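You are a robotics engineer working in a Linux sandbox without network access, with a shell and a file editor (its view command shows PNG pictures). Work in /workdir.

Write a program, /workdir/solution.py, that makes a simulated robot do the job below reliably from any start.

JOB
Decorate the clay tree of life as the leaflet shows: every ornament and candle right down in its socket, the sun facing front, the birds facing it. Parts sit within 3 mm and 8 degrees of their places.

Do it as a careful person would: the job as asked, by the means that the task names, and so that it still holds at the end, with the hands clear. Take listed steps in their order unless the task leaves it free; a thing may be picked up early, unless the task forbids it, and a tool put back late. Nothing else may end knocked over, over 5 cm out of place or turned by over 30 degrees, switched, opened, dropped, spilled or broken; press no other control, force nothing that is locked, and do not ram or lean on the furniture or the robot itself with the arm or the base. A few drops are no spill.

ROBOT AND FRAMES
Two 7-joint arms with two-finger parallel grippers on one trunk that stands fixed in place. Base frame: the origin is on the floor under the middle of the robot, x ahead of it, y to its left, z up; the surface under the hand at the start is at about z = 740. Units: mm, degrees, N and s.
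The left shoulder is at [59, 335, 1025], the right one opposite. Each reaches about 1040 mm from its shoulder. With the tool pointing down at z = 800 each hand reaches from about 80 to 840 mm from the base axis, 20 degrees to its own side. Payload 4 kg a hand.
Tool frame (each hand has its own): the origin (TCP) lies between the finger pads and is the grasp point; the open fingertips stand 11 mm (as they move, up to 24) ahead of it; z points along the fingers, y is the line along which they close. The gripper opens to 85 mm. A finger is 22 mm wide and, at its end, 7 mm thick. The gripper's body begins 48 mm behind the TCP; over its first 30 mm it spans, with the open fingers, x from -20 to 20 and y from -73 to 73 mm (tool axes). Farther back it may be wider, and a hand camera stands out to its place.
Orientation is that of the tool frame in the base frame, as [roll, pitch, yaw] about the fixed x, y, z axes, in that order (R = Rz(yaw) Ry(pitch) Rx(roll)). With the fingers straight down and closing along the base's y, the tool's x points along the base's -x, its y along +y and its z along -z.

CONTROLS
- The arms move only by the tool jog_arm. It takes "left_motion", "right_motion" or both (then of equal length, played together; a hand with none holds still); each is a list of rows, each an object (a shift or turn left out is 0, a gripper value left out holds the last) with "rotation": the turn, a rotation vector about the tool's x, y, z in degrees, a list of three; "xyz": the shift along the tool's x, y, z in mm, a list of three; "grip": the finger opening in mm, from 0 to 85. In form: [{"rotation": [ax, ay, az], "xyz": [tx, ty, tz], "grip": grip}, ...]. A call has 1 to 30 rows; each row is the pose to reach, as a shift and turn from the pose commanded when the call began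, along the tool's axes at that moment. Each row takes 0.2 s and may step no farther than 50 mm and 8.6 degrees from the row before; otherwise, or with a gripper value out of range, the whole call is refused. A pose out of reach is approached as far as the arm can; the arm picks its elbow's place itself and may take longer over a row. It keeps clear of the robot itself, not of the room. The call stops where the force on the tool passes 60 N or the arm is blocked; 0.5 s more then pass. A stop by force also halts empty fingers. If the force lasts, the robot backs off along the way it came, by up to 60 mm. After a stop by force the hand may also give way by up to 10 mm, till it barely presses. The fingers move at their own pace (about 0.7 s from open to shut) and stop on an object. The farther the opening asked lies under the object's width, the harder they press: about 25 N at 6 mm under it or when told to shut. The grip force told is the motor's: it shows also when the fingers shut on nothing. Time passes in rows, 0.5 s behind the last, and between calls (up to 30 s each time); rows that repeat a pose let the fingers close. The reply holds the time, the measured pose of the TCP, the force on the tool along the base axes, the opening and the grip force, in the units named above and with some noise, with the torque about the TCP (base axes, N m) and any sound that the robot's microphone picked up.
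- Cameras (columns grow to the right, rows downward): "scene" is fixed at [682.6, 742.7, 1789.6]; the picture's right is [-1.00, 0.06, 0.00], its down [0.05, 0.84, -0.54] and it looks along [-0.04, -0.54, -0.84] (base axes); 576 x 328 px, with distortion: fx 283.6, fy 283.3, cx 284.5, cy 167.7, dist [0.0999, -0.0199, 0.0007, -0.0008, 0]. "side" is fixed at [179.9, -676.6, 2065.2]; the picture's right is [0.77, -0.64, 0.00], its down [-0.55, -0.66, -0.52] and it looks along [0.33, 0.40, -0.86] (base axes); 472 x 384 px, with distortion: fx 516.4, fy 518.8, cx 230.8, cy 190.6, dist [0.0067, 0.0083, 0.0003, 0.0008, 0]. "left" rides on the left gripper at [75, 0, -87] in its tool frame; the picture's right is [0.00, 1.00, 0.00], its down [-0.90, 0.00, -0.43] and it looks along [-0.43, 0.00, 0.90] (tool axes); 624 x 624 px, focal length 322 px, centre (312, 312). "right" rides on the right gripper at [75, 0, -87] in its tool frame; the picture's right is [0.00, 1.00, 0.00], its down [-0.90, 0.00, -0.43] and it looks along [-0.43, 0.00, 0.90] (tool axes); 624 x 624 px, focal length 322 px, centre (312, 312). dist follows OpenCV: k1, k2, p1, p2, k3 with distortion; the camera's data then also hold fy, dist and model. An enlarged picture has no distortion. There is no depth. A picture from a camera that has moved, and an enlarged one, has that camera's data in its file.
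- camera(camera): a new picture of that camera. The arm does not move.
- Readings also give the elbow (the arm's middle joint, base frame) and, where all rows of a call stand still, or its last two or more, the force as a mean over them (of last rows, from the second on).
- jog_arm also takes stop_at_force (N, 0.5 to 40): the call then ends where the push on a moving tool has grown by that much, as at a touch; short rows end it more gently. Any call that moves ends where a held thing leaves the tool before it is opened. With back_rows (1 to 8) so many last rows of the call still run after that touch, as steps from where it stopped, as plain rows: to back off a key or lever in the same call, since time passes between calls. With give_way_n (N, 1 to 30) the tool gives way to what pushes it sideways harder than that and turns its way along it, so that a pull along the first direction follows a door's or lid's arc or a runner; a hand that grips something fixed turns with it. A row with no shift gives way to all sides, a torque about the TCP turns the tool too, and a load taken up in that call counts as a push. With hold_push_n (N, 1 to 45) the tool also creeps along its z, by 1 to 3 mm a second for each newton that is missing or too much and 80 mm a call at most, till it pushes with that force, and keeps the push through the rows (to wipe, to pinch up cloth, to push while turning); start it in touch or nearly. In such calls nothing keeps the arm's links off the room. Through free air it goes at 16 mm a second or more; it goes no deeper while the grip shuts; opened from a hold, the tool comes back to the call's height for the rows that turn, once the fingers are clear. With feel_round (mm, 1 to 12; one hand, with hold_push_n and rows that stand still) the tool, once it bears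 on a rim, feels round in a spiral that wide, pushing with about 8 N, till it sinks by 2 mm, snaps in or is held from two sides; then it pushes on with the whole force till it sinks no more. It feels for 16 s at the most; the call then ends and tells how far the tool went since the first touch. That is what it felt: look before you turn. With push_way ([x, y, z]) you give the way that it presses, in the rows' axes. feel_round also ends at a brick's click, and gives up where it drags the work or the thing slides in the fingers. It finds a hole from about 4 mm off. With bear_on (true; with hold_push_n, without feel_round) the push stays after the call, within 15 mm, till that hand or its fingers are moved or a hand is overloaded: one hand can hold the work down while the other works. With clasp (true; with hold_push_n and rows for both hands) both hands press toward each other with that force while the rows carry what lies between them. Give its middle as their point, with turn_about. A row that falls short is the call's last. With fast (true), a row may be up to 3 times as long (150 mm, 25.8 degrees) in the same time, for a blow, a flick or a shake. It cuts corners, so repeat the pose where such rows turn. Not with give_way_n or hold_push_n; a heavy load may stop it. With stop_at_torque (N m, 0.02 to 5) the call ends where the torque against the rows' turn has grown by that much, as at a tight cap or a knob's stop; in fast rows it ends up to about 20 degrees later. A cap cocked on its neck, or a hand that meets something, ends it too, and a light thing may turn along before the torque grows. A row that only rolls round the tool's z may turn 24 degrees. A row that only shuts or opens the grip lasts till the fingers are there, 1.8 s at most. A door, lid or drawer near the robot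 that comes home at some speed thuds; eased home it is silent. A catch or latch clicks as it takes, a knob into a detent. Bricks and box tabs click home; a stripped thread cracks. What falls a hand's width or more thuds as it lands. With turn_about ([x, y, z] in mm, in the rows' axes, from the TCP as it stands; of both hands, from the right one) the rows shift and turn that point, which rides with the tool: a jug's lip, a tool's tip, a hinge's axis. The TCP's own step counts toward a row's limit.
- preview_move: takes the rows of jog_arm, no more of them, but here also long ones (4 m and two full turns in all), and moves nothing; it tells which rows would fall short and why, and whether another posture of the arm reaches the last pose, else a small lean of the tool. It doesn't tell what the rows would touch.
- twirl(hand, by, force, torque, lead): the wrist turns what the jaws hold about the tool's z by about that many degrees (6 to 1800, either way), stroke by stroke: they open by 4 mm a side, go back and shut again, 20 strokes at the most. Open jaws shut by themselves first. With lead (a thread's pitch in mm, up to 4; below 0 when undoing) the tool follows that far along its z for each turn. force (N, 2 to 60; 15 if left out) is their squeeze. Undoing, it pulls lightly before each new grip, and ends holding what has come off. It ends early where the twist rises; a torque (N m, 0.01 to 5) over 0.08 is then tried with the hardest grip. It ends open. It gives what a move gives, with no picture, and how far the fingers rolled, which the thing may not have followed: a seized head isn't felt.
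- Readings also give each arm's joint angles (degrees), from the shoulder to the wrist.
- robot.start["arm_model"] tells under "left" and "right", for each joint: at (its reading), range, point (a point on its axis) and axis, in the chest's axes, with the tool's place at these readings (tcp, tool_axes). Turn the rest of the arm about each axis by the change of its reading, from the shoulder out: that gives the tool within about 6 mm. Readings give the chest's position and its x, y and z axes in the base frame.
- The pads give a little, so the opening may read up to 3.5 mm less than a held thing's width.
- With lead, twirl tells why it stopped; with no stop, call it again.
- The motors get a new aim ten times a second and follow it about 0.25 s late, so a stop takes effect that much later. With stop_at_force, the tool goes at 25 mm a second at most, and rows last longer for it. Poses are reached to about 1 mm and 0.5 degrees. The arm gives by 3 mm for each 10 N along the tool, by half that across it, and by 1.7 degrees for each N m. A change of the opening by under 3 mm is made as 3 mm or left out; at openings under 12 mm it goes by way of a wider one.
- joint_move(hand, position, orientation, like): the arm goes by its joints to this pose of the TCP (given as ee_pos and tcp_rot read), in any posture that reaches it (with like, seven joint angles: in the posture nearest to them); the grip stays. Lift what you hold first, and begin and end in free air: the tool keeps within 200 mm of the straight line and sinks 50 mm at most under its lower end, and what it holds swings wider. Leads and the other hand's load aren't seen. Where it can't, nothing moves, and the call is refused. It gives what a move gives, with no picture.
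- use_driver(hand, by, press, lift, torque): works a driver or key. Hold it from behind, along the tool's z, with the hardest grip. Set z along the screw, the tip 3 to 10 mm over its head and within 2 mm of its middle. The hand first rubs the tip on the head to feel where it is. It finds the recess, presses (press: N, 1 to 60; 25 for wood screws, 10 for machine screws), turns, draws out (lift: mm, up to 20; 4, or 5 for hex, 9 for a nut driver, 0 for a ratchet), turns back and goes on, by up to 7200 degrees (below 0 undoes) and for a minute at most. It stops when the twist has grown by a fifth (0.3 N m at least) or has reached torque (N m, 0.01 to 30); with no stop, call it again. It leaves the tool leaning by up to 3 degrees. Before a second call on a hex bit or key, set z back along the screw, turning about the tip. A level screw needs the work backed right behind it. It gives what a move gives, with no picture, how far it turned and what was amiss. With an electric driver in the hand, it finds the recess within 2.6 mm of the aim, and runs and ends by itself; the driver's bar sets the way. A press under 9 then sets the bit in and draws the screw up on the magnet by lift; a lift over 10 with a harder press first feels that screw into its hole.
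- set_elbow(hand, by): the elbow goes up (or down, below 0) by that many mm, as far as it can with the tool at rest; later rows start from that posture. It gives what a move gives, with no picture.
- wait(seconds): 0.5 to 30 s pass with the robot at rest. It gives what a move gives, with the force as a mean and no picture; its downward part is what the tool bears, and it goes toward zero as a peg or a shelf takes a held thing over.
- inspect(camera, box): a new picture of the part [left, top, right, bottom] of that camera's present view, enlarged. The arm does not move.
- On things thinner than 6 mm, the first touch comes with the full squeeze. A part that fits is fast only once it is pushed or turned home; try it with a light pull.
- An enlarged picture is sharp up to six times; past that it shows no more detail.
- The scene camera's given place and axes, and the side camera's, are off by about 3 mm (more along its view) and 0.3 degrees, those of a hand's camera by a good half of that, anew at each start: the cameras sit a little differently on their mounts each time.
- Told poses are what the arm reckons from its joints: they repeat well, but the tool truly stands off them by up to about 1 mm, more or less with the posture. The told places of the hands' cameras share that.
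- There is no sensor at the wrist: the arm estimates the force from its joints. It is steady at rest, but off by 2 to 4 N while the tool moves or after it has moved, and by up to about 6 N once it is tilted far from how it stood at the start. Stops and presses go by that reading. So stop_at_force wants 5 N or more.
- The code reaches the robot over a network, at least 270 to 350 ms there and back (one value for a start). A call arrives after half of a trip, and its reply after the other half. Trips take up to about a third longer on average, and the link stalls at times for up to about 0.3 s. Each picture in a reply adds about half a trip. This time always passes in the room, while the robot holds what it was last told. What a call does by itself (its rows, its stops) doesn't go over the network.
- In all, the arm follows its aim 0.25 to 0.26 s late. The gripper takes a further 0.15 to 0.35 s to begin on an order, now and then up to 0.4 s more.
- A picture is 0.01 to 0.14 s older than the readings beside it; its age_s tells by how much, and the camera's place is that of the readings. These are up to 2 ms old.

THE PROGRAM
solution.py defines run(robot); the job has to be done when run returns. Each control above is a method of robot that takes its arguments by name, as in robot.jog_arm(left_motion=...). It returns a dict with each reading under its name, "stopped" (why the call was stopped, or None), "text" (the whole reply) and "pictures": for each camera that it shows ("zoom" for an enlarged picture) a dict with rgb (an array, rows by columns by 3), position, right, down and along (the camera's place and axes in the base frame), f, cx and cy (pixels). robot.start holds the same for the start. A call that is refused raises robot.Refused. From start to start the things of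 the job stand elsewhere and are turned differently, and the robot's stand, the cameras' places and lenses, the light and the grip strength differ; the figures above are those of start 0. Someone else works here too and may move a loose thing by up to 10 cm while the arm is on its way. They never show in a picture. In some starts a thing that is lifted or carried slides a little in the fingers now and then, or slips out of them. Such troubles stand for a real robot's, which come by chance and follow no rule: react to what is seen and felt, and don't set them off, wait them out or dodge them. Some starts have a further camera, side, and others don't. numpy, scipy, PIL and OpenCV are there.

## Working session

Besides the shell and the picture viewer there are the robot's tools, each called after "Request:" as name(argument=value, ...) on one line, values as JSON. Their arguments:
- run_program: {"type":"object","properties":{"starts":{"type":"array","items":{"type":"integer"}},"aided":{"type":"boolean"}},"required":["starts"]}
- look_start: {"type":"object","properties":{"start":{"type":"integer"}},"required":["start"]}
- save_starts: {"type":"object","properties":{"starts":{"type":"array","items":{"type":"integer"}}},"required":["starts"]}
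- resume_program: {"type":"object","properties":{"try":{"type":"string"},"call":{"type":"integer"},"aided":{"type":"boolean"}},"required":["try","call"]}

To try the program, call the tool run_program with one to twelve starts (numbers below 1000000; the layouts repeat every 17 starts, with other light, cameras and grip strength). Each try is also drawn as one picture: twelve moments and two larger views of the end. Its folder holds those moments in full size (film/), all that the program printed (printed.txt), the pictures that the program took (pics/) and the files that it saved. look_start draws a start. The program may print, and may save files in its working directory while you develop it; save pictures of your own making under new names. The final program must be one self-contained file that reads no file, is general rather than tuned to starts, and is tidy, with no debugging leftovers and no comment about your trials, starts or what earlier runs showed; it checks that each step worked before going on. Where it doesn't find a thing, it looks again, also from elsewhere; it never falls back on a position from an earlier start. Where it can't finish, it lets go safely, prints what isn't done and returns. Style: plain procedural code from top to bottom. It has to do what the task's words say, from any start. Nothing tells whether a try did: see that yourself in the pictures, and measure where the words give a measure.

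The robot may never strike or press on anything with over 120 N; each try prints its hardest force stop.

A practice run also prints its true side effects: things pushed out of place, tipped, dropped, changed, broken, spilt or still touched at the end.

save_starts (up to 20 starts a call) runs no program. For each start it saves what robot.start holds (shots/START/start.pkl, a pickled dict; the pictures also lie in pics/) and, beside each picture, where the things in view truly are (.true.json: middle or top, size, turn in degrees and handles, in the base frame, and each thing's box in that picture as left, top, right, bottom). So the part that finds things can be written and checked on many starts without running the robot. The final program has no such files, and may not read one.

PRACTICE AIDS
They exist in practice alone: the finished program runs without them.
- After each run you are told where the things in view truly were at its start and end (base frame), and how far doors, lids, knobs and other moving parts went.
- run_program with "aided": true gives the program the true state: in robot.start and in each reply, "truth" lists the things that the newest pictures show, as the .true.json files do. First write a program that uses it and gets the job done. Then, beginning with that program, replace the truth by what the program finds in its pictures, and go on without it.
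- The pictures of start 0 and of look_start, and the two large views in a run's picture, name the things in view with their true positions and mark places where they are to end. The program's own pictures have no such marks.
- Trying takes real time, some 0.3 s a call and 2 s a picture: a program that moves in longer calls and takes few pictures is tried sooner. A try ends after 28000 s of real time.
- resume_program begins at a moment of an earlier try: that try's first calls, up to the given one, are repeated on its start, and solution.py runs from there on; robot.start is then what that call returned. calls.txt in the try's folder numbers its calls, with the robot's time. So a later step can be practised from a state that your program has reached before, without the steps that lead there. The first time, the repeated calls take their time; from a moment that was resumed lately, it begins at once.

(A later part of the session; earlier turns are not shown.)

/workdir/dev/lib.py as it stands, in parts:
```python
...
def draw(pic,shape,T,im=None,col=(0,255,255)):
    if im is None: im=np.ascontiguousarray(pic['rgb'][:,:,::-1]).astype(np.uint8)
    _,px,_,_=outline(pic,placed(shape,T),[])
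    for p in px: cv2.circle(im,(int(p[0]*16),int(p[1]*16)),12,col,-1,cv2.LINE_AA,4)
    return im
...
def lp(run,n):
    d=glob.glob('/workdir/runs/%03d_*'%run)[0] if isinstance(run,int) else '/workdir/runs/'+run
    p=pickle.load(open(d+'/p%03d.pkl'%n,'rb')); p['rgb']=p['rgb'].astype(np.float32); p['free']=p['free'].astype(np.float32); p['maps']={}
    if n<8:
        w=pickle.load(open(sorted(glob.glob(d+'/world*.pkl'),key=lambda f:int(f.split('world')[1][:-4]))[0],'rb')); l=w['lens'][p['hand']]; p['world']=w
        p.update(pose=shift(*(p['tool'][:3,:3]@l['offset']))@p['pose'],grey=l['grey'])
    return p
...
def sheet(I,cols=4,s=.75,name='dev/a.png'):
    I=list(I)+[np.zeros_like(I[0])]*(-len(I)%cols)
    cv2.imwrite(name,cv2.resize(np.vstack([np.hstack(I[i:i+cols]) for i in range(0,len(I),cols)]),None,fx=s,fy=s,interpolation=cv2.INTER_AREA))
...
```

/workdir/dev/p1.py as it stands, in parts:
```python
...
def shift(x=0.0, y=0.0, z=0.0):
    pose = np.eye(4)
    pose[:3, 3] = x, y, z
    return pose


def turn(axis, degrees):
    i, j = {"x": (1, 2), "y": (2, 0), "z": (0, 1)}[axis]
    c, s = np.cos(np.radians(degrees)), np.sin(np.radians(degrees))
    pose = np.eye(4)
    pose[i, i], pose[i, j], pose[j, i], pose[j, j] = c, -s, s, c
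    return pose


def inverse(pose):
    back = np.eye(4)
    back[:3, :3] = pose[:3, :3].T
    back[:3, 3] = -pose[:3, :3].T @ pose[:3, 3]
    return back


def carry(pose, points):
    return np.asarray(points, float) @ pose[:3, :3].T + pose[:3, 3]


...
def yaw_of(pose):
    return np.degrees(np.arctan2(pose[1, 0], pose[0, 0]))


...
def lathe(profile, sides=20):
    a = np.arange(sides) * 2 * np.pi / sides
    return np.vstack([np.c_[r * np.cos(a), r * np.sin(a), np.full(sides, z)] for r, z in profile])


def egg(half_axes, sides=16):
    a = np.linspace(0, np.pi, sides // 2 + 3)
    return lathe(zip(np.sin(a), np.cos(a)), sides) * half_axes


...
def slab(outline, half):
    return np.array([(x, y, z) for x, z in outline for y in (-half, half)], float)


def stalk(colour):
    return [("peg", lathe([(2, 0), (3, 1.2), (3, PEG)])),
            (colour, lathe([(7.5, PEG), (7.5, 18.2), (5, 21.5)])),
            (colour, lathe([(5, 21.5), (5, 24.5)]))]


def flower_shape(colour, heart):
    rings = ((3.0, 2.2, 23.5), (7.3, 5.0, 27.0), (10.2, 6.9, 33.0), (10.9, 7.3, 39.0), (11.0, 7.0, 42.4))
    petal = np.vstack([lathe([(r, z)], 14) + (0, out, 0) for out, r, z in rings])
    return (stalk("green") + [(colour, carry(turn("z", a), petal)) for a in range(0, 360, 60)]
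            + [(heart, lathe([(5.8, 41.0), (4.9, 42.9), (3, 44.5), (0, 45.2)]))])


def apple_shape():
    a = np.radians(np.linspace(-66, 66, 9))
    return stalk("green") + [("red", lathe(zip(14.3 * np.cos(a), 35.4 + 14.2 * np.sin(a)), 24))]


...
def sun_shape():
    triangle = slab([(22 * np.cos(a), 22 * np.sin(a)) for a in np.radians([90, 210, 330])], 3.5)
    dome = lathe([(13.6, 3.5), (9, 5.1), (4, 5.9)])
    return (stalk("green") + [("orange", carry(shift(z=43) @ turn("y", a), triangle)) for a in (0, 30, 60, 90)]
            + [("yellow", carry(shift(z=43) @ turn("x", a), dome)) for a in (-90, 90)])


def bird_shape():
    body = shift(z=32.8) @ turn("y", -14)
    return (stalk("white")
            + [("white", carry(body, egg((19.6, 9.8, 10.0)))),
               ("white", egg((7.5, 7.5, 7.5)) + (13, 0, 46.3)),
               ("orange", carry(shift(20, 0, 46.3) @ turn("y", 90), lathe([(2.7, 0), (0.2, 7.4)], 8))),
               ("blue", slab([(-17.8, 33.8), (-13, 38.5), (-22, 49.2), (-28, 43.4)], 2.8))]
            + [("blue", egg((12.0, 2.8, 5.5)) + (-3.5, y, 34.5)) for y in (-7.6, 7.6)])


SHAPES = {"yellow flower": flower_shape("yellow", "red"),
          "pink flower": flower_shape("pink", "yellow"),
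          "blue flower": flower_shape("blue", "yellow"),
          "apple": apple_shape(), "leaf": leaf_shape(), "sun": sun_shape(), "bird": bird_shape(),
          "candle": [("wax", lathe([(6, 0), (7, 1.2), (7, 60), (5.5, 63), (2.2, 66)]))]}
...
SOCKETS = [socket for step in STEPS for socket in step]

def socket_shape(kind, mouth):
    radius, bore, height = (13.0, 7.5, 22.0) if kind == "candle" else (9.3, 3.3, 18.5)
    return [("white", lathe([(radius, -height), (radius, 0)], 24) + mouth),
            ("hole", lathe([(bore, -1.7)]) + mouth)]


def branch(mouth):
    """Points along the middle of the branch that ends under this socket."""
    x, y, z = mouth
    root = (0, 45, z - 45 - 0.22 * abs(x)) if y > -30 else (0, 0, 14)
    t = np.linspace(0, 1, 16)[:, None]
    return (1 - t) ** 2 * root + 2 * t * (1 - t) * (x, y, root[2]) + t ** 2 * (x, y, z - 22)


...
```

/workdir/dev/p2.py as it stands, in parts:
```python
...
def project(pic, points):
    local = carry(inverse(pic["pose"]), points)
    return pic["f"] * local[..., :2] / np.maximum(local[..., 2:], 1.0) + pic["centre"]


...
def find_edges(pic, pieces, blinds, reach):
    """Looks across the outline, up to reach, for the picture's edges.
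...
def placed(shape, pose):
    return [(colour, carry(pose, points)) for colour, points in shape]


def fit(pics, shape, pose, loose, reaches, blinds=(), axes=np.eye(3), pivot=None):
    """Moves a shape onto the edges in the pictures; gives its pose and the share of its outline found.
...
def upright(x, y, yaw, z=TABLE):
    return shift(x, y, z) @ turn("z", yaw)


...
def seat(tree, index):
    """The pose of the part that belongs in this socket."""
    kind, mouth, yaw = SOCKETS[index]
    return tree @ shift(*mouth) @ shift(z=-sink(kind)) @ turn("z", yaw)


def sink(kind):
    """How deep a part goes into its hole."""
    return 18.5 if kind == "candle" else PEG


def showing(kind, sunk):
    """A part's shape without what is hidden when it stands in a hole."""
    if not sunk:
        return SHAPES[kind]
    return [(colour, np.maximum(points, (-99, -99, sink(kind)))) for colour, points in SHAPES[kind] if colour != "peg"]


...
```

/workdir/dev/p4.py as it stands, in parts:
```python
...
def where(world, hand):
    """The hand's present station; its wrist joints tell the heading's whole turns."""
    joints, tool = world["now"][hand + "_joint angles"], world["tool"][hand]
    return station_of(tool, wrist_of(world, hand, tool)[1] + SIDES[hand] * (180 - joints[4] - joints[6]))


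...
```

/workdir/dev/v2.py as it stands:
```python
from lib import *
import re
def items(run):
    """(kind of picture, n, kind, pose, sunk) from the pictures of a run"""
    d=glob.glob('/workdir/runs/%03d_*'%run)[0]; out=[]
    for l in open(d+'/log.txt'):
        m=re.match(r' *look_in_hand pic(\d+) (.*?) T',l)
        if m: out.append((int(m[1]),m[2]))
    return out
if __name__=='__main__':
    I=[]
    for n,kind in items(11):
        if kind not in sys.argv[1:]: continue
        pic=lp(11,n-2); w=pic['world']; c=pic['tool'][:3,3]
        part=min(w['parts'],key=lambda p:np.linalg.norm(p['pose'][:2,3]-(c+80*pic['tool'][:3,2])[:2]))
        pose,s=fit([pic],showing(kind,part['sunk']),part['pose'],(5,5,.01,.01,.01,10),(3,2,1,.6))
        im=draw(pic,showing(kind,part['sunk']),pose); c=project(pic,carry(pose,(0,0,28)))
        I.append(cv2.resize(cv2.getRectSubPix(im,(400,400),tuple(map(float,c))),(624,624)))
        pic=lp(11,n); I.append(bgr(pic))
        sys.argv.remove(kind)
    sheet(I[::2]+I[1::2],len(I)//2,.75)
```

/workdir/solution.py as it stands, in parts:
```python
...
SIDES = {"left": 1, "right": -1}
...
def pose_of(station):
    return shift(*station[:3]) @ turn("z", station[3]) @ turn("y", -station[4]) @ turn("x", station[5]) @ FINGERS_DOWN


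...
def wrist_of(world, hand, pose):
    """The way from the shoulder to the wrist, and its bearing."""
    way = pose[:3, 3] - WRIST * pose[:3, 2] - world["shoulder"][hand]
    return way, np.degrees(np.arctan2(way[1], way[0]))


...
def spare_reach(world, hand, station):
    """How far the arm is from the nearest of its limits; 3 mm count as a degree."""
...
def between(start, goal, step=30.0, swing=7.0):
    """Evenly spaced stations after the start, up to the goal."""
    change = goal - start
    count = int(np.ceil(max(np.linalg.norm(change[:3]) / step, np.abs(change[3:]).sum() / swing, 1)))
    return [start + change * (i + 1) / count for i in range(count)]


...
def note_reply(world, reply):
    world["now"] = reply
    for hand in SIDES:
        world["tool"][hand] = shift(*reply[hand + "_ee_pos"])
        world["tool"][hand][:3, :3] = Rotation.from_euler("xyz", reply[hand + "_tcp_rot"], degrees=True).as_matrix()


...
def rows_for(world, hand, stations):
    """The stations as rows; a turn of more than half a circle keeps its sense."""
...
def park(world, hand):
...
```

View /workdir/dev/a.png

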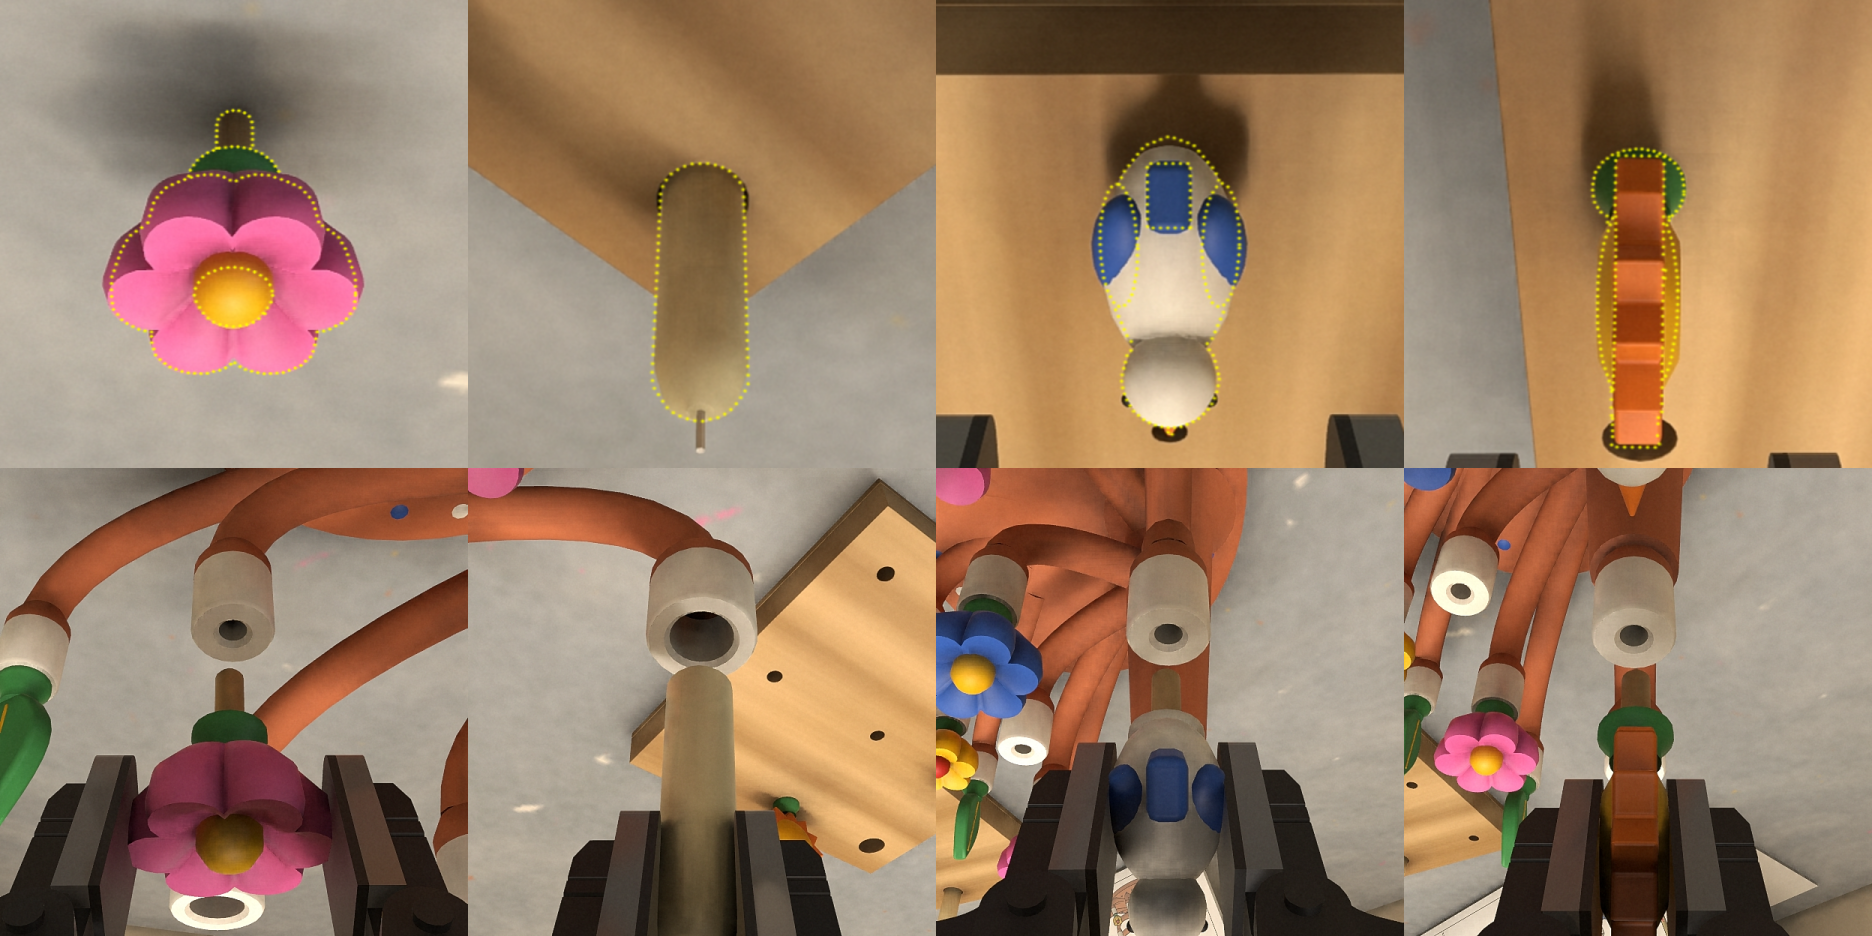

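```bash
cd /workdir; cat > dev/cal.py <<'E'
from v2 import *
def flower(q,colour='pink',heart='yellow'):
    R=q[:6]; zs=(23.5,26.5,30,34,38,q[6])
    petal=np.vstack([lathe([(r*q[7],z)],14)+(0,r*(1-q[7]),0) for r,z in zip(R,zs)])
    return stalk('green')+[(colour,carry(turn('z',a),petal)) for a in range(0,360,60)]+[(heart,lathe([(q[8],q[9]),(q[8]*.87,q[9]+q[8]*.5),(q[8]*.5,q[9]+q[8]*.87),(0,q[9]+q[8])]))]
def bird(q):
    body=shift(q[0],0,q[1])@turn('y',q[2]*10)
    return (stalk('white')+[('white',carry(body,egg(q[3:6]))),('white',egg((q[6],)*3)+(q[7],0,q[8])),
      ("orange", carry(shift(20, 0, 46.3) @ turn("y", 90), lathe([(2.7, 0), (0.2, 7.4)], 8))),
      ("blue", slab([(-17.8, 33.8), (-13, 38.5), (-22, 49.2), (-28, 43.4)], q[9])+(q[10],0,q[11]))]
      +[('blue',egg(q[12:15])+(q[15],s*q[16],q[17])) for s in(-1,1)])
def sun(q):
    tri=slab([(q[0]*np.cos(a),q[0]*np.sin(a)) for a in np.radians([90,210,330])],q[1]); dome=lathe([(q[2],q[1]),(9,q[3]),(4,q[4])])
    return stalk('green')+[("orange",carry(shift(z=q[5])@turn("y",a),tri)) for a in (0,30,60,90)]+[("yellow",carry(shift(z=q[5])@turn("x",a),dome)) for a in(-90,90)]
def apple(q):
    a=np.radians(np.linspace(-66,66,9)); return stalk('green')+[('red',lathe(zip(q[0]*np.cos(a),q[1]+q[2]*np.sin(a)),24))]
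def candle(q): return [("wax", lathe([(q[0]-q[4], 0), (q[0], 1.2), (q[0], q[1]), (q[2], q[1]+3), (2.2, q[3])]))]
M={'flower':(flower,[5.2,12,16.3,18.2,18.4,17.3,42.2,.4,6,39.2],[.5]*7+[.02,.2,.3]),
   'bird':(bird,[0,32.8,-1.4,19,9.8,10,7.5,13,46.3,2.8,0,0,10,2.8,5.5,-3.5,8.4,35],[.4]*18),
   'sun':(sun,[22,3.5,13.6,5.4,6.3,43],[.2]*6),'apple':(apple,[14.3,35.4,14.2],[.2]*3),'candle':(candle,[7,60,5.5,66,1],[.2,.5,.3,.5,.3])}
name=sys.argv[1]; f,q,st=M[name]; q=np.array(q,float); st=np.array(st,float)
data=[]
for n,kind in items(11):
    if name not in kind: continue
    pic=lp(11,n-2); w=pic['world']; c=pic['tool'][:3,3]
    part=min(w['parts'],key=lambda p:np.linalg.norm(p['pose'][:2,3]-(c+80*pic['tool'][:3,2])[:2]))
    T=upright(*part['pose'][:2,3],yaw_of(part['pose']),(762-sink(kind)) if part['sunk'] else 740)
    data.append([pic,kind,T,part['sunk'],(3,3,.3,.1,.1,5)])
    pic=lp(11,n+1); c=pic['tool'][:3,3]+80*pic['tool'][:3,2]; i=min((i for i in range(17) if SOCKETS[i][0]==kind),key=lambda i:np.linalg.norm(seat(w['tree'],i)[:3,3]-c))
    data.append([pic,kind,seat(w['tree'],i),True,(2,2,.3,.4,.4,5)])
    hp=lp(11,n); data.append([hp,kind,shift(z=sink(kind)+12)@seat(w['tree'],i),False,(2,2,.4,.4,.4,5)])
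    if name=='bird': data[-1][2]=data[-1][2]
if name in('bird','sun','candle'):
    from t2 import pics
    for k,T in {'bird':[(9,upright(665,469,-90,746))],'sun':[(8,upright(735,400,-90,746)),(14,upright(735,400,-90,746))],'candle':[(11,upright(733,468,0,743.5))]}[name]: data.append([pics[k],name,T,True,(3,3,.3,.1,.1,5)])
def shape(q,kind,sunk):
    s=f(q,*{'yellow':('yellow','red'),'pink':('pink','yellow'),'blue':('blue','yellow')}[kind.split()[0]]) if name=='flower' else f(q)
    return [(c,np.maximum(p,(-99,-99,sink(kind)))) for c,p in s if c!='peg'] if sunk else s
def cost(q,poses):
    t=0
    for (pic,kind,T,sunk,loose),P in zip(data,poses):
        e=find_edges(pic,placed(shape(q,kind,sunk),P),[],1.0); g=np.where(e[:,7]>.1,np.abs(e[:,6]),1); t+=np.mean(g**2/(g**2+.3**2))
    return t/len(data)
for it in range(10):
    fits=[fit([pic],shape(q,kind,sunk),T,loose,(3,2,1,.6)) for pic,kind,T,sunk,loose in data]; poses=[p for p,_ in fits]; c0=cost(q,poses)
    if it in(0,9): print(name,round(c0,3),q,np.array([s for _,s in fits]),'dz',np.array([p[2,3]-d[2][2,3] for p,d in zip(poses,data)]))
    for j in range(len(q)):
        for sg in(1,-1):
            r=q.copy(); r[j]+=sg*st[j]; c=cost(r,poses)
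            if c<c0-2e-4: q,c0=r,c; break
    if it>3: st*=.7
I=[]
for (pic,kind,T,sunk,loose),P in list(zip(data,poses))[-4:]:
    im=draw(pic,shape(q,kind,sunk),P); c=project(pic,carry(P,(0,0,28))); I.append(cv2.getRectSubPix(im,(400,400),tuple(map(float,c))))
sheet(I,4,1,'dev/c_%s.png'%name)
E
(python3 dev/cal.py flower; python3 dev/cal.py apple) & (for k in bird sun candle; do python3 dev/cal.py $k | grep -v '^ *\['; done); wait
```

```text
bird 0.46 [ 0.  32.8 -1.4 19.   9.8 10.   7.5 13.  46.3  2.8  0.   0.  10.   2.8  5.5 -3.5  8.4 35. ] [0.83 0.86 0.82 0.8 ] dz [-0.14  0.01  0.02 -0.03]
bird 0.313 [-0.23 33.5  -1.51 18.78 10.48  9.83  7.32 13.28 46.2   2.94 -0.1  -0.4   8.14  3.2   4.5  -3.6   8.4  34.54] [0.87 0.87 0.86 0.75] dz [-0.06  0.16 -0.35 -0.01]
sun 0.309 [22.   3.5 13.6  5.4  6.3 43. ] [0.96 0.97 0.78 0.96 0.97] dz [ 0.02  0.02  0.04 -0.38 -0.41]
sun 0.203 [21.58  3.5  13.65  6.    6.17 42.91] [0.97 0.98 0.78 0.98 0.98] dz [ 0.12  0.24 -0.02 -0.   -0.07]
flower 0.405 [ 5.2 12.  16.3 18.2 18.4 17.3 42.2  0.4  6.  39.2] [0.9  0.87 0.86 0.9  0.88 0.83 0.86 0.93 0.96 1.   0.99 0.96 0.89 0.88 0.93] dz [ 0.67  0.73  0.75  0.64  0.65  0.89  0.62  0.64  0.97  0.54  0.75  1.03  0.57  0.79 -0.31]
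flower 0.2 [ 6.09 12.67 16.05 18.87 19.4  18.44 42.08  0.36  6.07 39.34] [0.91 0.89 0.86 0.89 0.88 0.85 0.91 0.95 0.96 1.   0.99 0.93 0.93 0.91 0.92] dz [ 0.05  0.28  0.07 -0.24  0.12  0.25  0.12  0.13  0.37  0.09  0.37  0.48  0.05  0.4  -0.59]
candle 0.159 [ 7.  60.   5.5 66.   1. ] [0.93 0.96 0.9  1.   0.99 0.97 0.94] dz [-0.24  0.05  0.27 -0.24  0.1   0.05  0.08]
candle 0.156 [ 7.  60.   5.6 66.   1. ] [0.95 0.96 0.9  1.   1.   0.97 0.97] dz [-0.13 -0.02  0.28 -0.37  0.03  0.07  0.13]
apple 0.194 [14.3 35.4 14.2] [1.   1.   0.95 0.99 1.   0.98] dz [ 0.04  0.   -0.91 -0.11  0.03 -0.06]
apple 0.063 [14.5  35.45 13.4 ] [1.   0.99 0.94 0.99 1.   0.99] dz [ 0.26  0.22 -0.27  0.03  0.25  0.72]
```

```bash
cd /workdir; python3 - <<'E'
p=open('dev/p1.py').read()
a=p.index('def flower_shape'); b=p.index('def apple_shape')
p=p[:a]+'''def flower_shape(colour, heart):
    profile = ((6.1, 23.5), (12.6, 26.5), (16.1, 30.0), (18.8, 34.0), (19.4, 38.0), (18.4, 42.1))
    petal = np.vstack([lathe([(0.36 * r, z)], 14) + (0, 0.64 * r, 0) for r, z in profile])
    return (stalk("green") + [(colour, carry(turn("z", a), petal)) for a in range(0, 360, 60)]
            + [(heart, lathe([(6.1, 39.3), (5.3, 42.4), (3, 44.6), (0, 45.4)]))])


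'''+p[b:]
p=p.replace("14.3 * np.cos(a), 35.4 + 14.2 * np.sin(a)","14.5 * np.cos(a), 35.4 + 13.5 * np.sin(a)")
p=p.replace("(22 * np.cos(a), 22 * np.sin(a))","(21.6 * np.cos(a), 21.6 * np.sin(a))").replace("[(13.6, 3.5), (9, 5.1), (4, 5.9)]","[(13.6, 3.5), (9, 5.8), (4, 6.3)]")
p=p.replace('shift(z=32.8) @ turn("y", -14)','shift(-0.2, 0, 33.4) @ turn("y", -15)').replace("(19.6, 9.8, 10.0)","(18.8, 10.4, 9.9)").replace("egg((7.5, 7.5, 7.5)) + (13, 0, 46.3)","egg((7.4, 7.4, 7.4)) + (13.2, 0, 46.2)")
p=p.replace("slab([(-17.8, 33.8), (-13, 38.5), (-22, 49.2), (-28, 43.4)], 2.8)","slab([(-17.9, 33.4), (-13.1, 38.1), (-22.1, 48.8), (-28.1, 43)], 2.9)").replace("egg((12.0, 2.8, 5.5)) + (-3.5, y, 34.5)) for y in (-7.6, 7.6)","egg((8.4, 3.2, 4.6)) + (-3.6, y, 34.5)) for y in (-8.4, 8.4)")
open('dev/p1.py','w').write(p)
E
cat > dev/cal2.py <<'E'
from v2 import *
data=[]
for n,kind in items(11):
    pic=lp(11,n); w=pic['world']; c=pic['tool'][:3,3]; i=min((i for i in range(17) if SOCKETS[i][0]==kind),key=lambda i:np.linalg.norm(seat(w['tree'],i)[:2,3]-c[:2]))
    ps=[lp(11,n-1),pic]; T=shift(z=sink(kind)+12)@seat(w['tree'],i); held=inverse(pic['tool'])@T
    data.append([(p,w['tree'],w['filled'],[q for _,q in placed(SHAPES[kind],p['tool']@held)]+[q for j in w['filled'] for _,q in placed(showing(SOCKETS[j][0],True),seat(w['tree'],j))]) for p in ps])
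def shape(q,filled):
    out=[]
    for i,(kind,mouth,_) in enumerate(SOCKETS):
        r,b,h,d=q[4:8] if kind=='candle' else q[:4]
        out+=[("white", lathe([(r, -h), (r, -q[8]),(r-q[8],0)], 24) + mouth),("hole", lathe([(b, -d)]) + mouth)][:1 if i in filled else 2]
    return out
def cost(q,poses):
    t=0
    for pair,P in zip(data,poses):
        for pic,T,filled,bl in pair:
            e=find_edges(pic,placed(shape(q,filled),P),bl,1.0); g=np.where(e[:,7]>.1,np.abs(e[:,6]),1); t+=np.mean(g**2/(g**2+.3**2))
    return t/len(data)/2
q=np.array([9.3,3.3,18.5,1.5,13,7.5,21,1.5,.2]); st=np.array([.1,.1,.4,.2,.2,.2,.5,.3,.15])
for it in range(7):
    poses=[fit([pair[0][0]],shape(q,pair[0][2]),pair[0][1],(2,2,2,.2,.2,.5),(3,2,1,.6),pair[0][3])[0] for pair in data]
    c0=cost(q,poses); print(round(c0,3),q,np.mean([P[2,3] for P in poses]).round(2))
    for j in range(len(q)):
        for sg in(1,-1):
            r=q.copy(); r[j]+=sg*st[j]; c=cost(r,poses)
            if c<c0-2e-4: q,c0=r,c; break
    if it>2: st*=.7
E
python3 dev/cal2.py
```

```text
0.342 [ 9.3  3.3 18.5  1.5 13.   7.5 21.   1.5  0.2] 740.01
0.277 [ 9.4   3.2  18.5   1.3  12.8   7.3  21.5   1.2   0.35] 739.95
0.242 [ 9.4  3.1 18.5  1.3 12.6  7.3 22.   0.9  0.5] 740.01
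0.235 [ 9.4   3.1  18.5   1.3  12.6   7.3  22.    0.9   0.65] 740.07
0.235 [ 9.4   3.1  18.5   1.3  12.6   7.3  22.    0.9   0.65] 740.07
0.21 [ 9.47  3.17 18.22  1.3  12.46  7.16 22.35  1.11  0.76] 740.02
0.206 [ 9.52  3.17 18.22  1.3  12.56  7.16 22.35  1.11  0.76] 739.96
```

```bash
cd /workdir; python3 - <<'E'
p=open('dev/p1.py').read()
a=p.index('def socket_shape'); b=p.index('def branch')
p=p[:a]+'''def socket_shape(kind, mouth):
    radius, bore, height = (12.5, 7.2, 22.3) if kind == "candle" else (9.5, 3.2, 18.2)
    return [("white", lathe([(radius, -height), (radius, -0.75), (radius - 0.75, 0)], 24) + mouth),
            ("hole", lathe([(bore, -1.25)]) + mouth)]


'''+p[b:]
open('dev/p1.py','w').write(p)
E
cat dev/p[0-9].py > solution.py; cat >> solution.py <<'E'

def run(robot):
    import re
    world = {"robot": robot, "tool": {}, "shoulder": {}, "tree": None, "leaflet": None,"racks": [], "parts": [], "filled": set()}
    note_reply(world, robot.start)
    for hand in SIDES: world["shoulder"][hand] = np.add(robot.start["chest position"], robot.start["arm_model"][hand]["point"][1])
    for h in SIDES: park(world,h)
    f=open('log.txt','w'); h='left'
    def test(name,lead,seq):
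        t=robot.preview_move(left_motion=rows_for(world,h,lead+seq))['text']
        m=re.search(r'row (\d+)',t) if 'short' in t else None
        if not m: print(name,'all ok',seq[-1].round(),file=f); return
        k=int(m[1])-1-len(lead); s=(lead+seq)[int(m[1])-1]; way,b=wrist_of(world,h,pose_of(s))
        print(name,'lead' if k<0 else '',s.round(),'D %.0f twist %.0f spare %.0f'%(np.linalg.norm(way),s[3]-b,spare_reach(world,h,s)),t[t.index('(row'):][:70],file=f)
    here=where(world,h)
    for y,z,hd,t in ((400,800,30,20),(400,800,100,20),(400,800,270,20),(0,900,0,20),(0,900,180,10),(0,960,180,22),(400,800,190,22),(400,800,190,40),(100,960,200,45),(300,800,20,58)):
        s0=np.array([450,y,z,hd,t,0.]); lead=between(here,s0,400,60)
        x=450
        while np.linalg.norm(wrist_of(world,h,pose_of(np.r_[x,s0[1:]]))[0])<700 and spare_reach(world,h,np.r_[x,s0[1:]])>0: x+=2
        test('reach',lead,[np.r_[x+d,s0[1:]] for d in np.r_[np.arange(0,48,3),np.arange(48,140,12)]])
    for x,y,z,t in ((600,400,800,22),(650,0,900,22),(720,400,800,22),(480,250,800,22),(600,100,900,45),(600,400,800,-30)):
        b=np.degrees(np.arctan2(y-335,x-59)); s0=np.array([x,y,z,b+20,t,0.])
        test('low',between(here,s0,400,60),[s0-(0,0,0,d,0,0) for d in range(0,100,4)])
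        s0=np.array([x,y,z,b+320,t,0.]); lead=between(here,np.array([480,300,1000,320,5,0]),400,60)
        test('high',lead,[s0+(0,0,0,d,0,0) for d in range(0,96,4)])
E
```

```text
(no output)
```

Request:
run_program(starts=[0], aided=true)

```text
start 0: the program ran to its end; ended at 15 s after 26 calls; force stops 0; side effects: none; picture: runs/012_start0/film.png
truly, at the start (base frame, mm): clay tree middle [651.0, 103.0, 832.0], turned -44.0 degrees; clay apple middle [485.0, 453.0, 764.0], turned -21.0 degrees; clay apple middle [598.0, -143.0, 764.0], turned -3.0 degrees; clay flower middle [584.0, 569.0, 762.0], turned -52.0 degrees; clay flower middle [540.0, -322.0, 762.0], turned 21.0 degrees; clay leaf middle [595.0, 332.0, 776.0], turned -90.0 degrees; clay leaf middle [710.0, -136.0, 776.0], turned -108.0 degrees; clay flower middle [522.0, 353.0, 762.0], turned -91.0 degrees; clay flower middle [748.0, -370.0, 762.0], turned -39.0 degrees; clay flower middle [896.0, 263.0, 762.0], turned -53.0 degrees; clay flower middle [489.0, -243.0, 762.0], turned -51.0 degrees; clay leaf middle [665.0, 400.0, 776.0], turned -90.0 degrees; clay leaf middle [843.0, -180.0, 776.0], turned -108.0 degrees; clay sun middle [735.0, 400.0, 778.0], turned -90.0 degrees; clay bird middle [665.0, 469.0, 773.0], turned -90.0 degrees; clay bird middle [756.0, -222.0, 773.0], turned -108.0 degrees
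truly, at the end (base frame, mm): clay tree middle [651.0, 103.0, 832.0], turned -44.0 degrees; clay apple middle [485.0, 453.0, 764.0], turned -21.0 degrees; clay apple middle [598.0, -143.0, 764.0], turned -3.0 degrees; clay flower middle [584.0, 569.0, 762.0], turned -52.0 degrees; clay flower middle [540.0, -322.0, 762.0], turned 21.0 degrees; clay leaf middle [595.0, 332.0, 776.0], turned -90.0 degrees; clay leaf middle [710.0, -136.0, 776.0], turned -108.0 degrees; clay flower middle [522.0, 353.0, 762.0], turned -91.0 degrees; clay flower middle [748.0, -370.0, 762.0], turned -39.0 degrees; clay flower middle [896.0, 263.0, 762.0], turned -53.0 degrees; clay flower middle [489.0, -243.0, 762.0], turned -51.0 degrees; clay leaf middle [665.0, 400.0, 776.0], turned -90.0 degrees; clay leaf middle [843.0, -180.0, 776.0], turned -108.0 degrees; clay sun middle [735.0, 400.0, 778.0], turned -90.0 degrees; clay bird middle [665.0, 469.0, 773.0], turned -90.0 degrees; clay bird middle [756.0, -222.0, 773.0], turned -108.0 degrees
```

```bash
cd /workdir; cat runs/012_start0/log.txt | sed 's/(1 is at the shoulder)//; s/ \+/ /g'
```

```text
reach all ok [582. 400. 800. 30. 20. 0.]
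reach [780. 400. 800. 100. 20. 0.] D 743 twist 103 spare -27 (row 17: joint 4 at its end ; short by 5.0 mm an
reach [778. 400. 800. 270. 20. 0.] D 742 twist 257 spare -26 (row 20: joint 4 at its end ; short by 5.0 mm an
reach [818. 0. 900. 0. 20. 0.] D 753 twist 27 spare -37 (row 20: joint 4 at its end ; short by 14.0 mm a
reach [642. 0. 900. 180. 10. 0.] D 742 twist 208 spare -26 (row 20: joint 4 at its end ; short by 3.0 mm an
reach [560. 0. 960. 180. 22. 0.] D 736 twist 209 spare -43 (row 18: joint 6 at its end ; short by 4.0 mm an
reach [680. 400. 800. 190. 22. 0.] D 743 twist 183 spare -27 (row 18: joint 4, 6 at its end ; short by 4.0 mm
reach [582. 400. 800. 190. 40. 0.] D 726 twist 182 spare -25 (row 13: joint 6 at its end ; short by 4.0 mm an
reach [532. 100. 960. 200. 45. 0.] D 714 twist 213 spare -33 (row 21: joint 6 at its end ; short by 5.0 mm an
reach lead [450. 300. 800. 20. 58. 0.] D 201 twist 61 spare -79 (row 2: joint 4 at its end ; short by 127.0 mm a
low [600. 400. 800. -45. 22. 0.] D 486 twist -63 spare -195 (row 20: joint 7 at its end ; short by 0.0 mm an
high [600. 400. 800. 419. 22. 0.] D 486 twist 423 spare -243 (row 29: joint 7 at its end ; short by 1.0 mm an
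low [650. 0. 900. -66. 22. 0.] D 612 twist -43 spare -134 (row 17: joint 7 at its end ; short by 1.0 mm an
high [650. 0. 900. 366. 22. 0.] D 612 twist 403 spare -182 (row 25: joint 7 at its end ; short by 2.0 mm an
low [720. 400. 800. -34. 22. 0.] D 584 twist -47 spare -148 (row 18: joint 7 at its end ; short by 0.0 mm an
high [720. 400. 800. 406. 22. 0.] D 584 twist 407 spare -196 (row 26: joint 7 at its end ; short by 3.0 mm an
low all ok [480. 250. 800. -87. 22. 0.]
high all ok [480. 250. 800. 401. 22. 0.]
low all ok [600. 100. 900. -99. 45. 0.]
high all ok [600. 100. 900. 389. 45. 0.]
low [600. 400. 800. -21. -30. 0.] D 687 twist -22 spare -72 (row 14: joint 6, 7 at its end ; short by 1.0 mm
high [600. 400. 800. 399. -30. 0.] D 682 twist 385 spare -129 (row 24: joint 6, 7 at its end ; short by 3.0 mm
```

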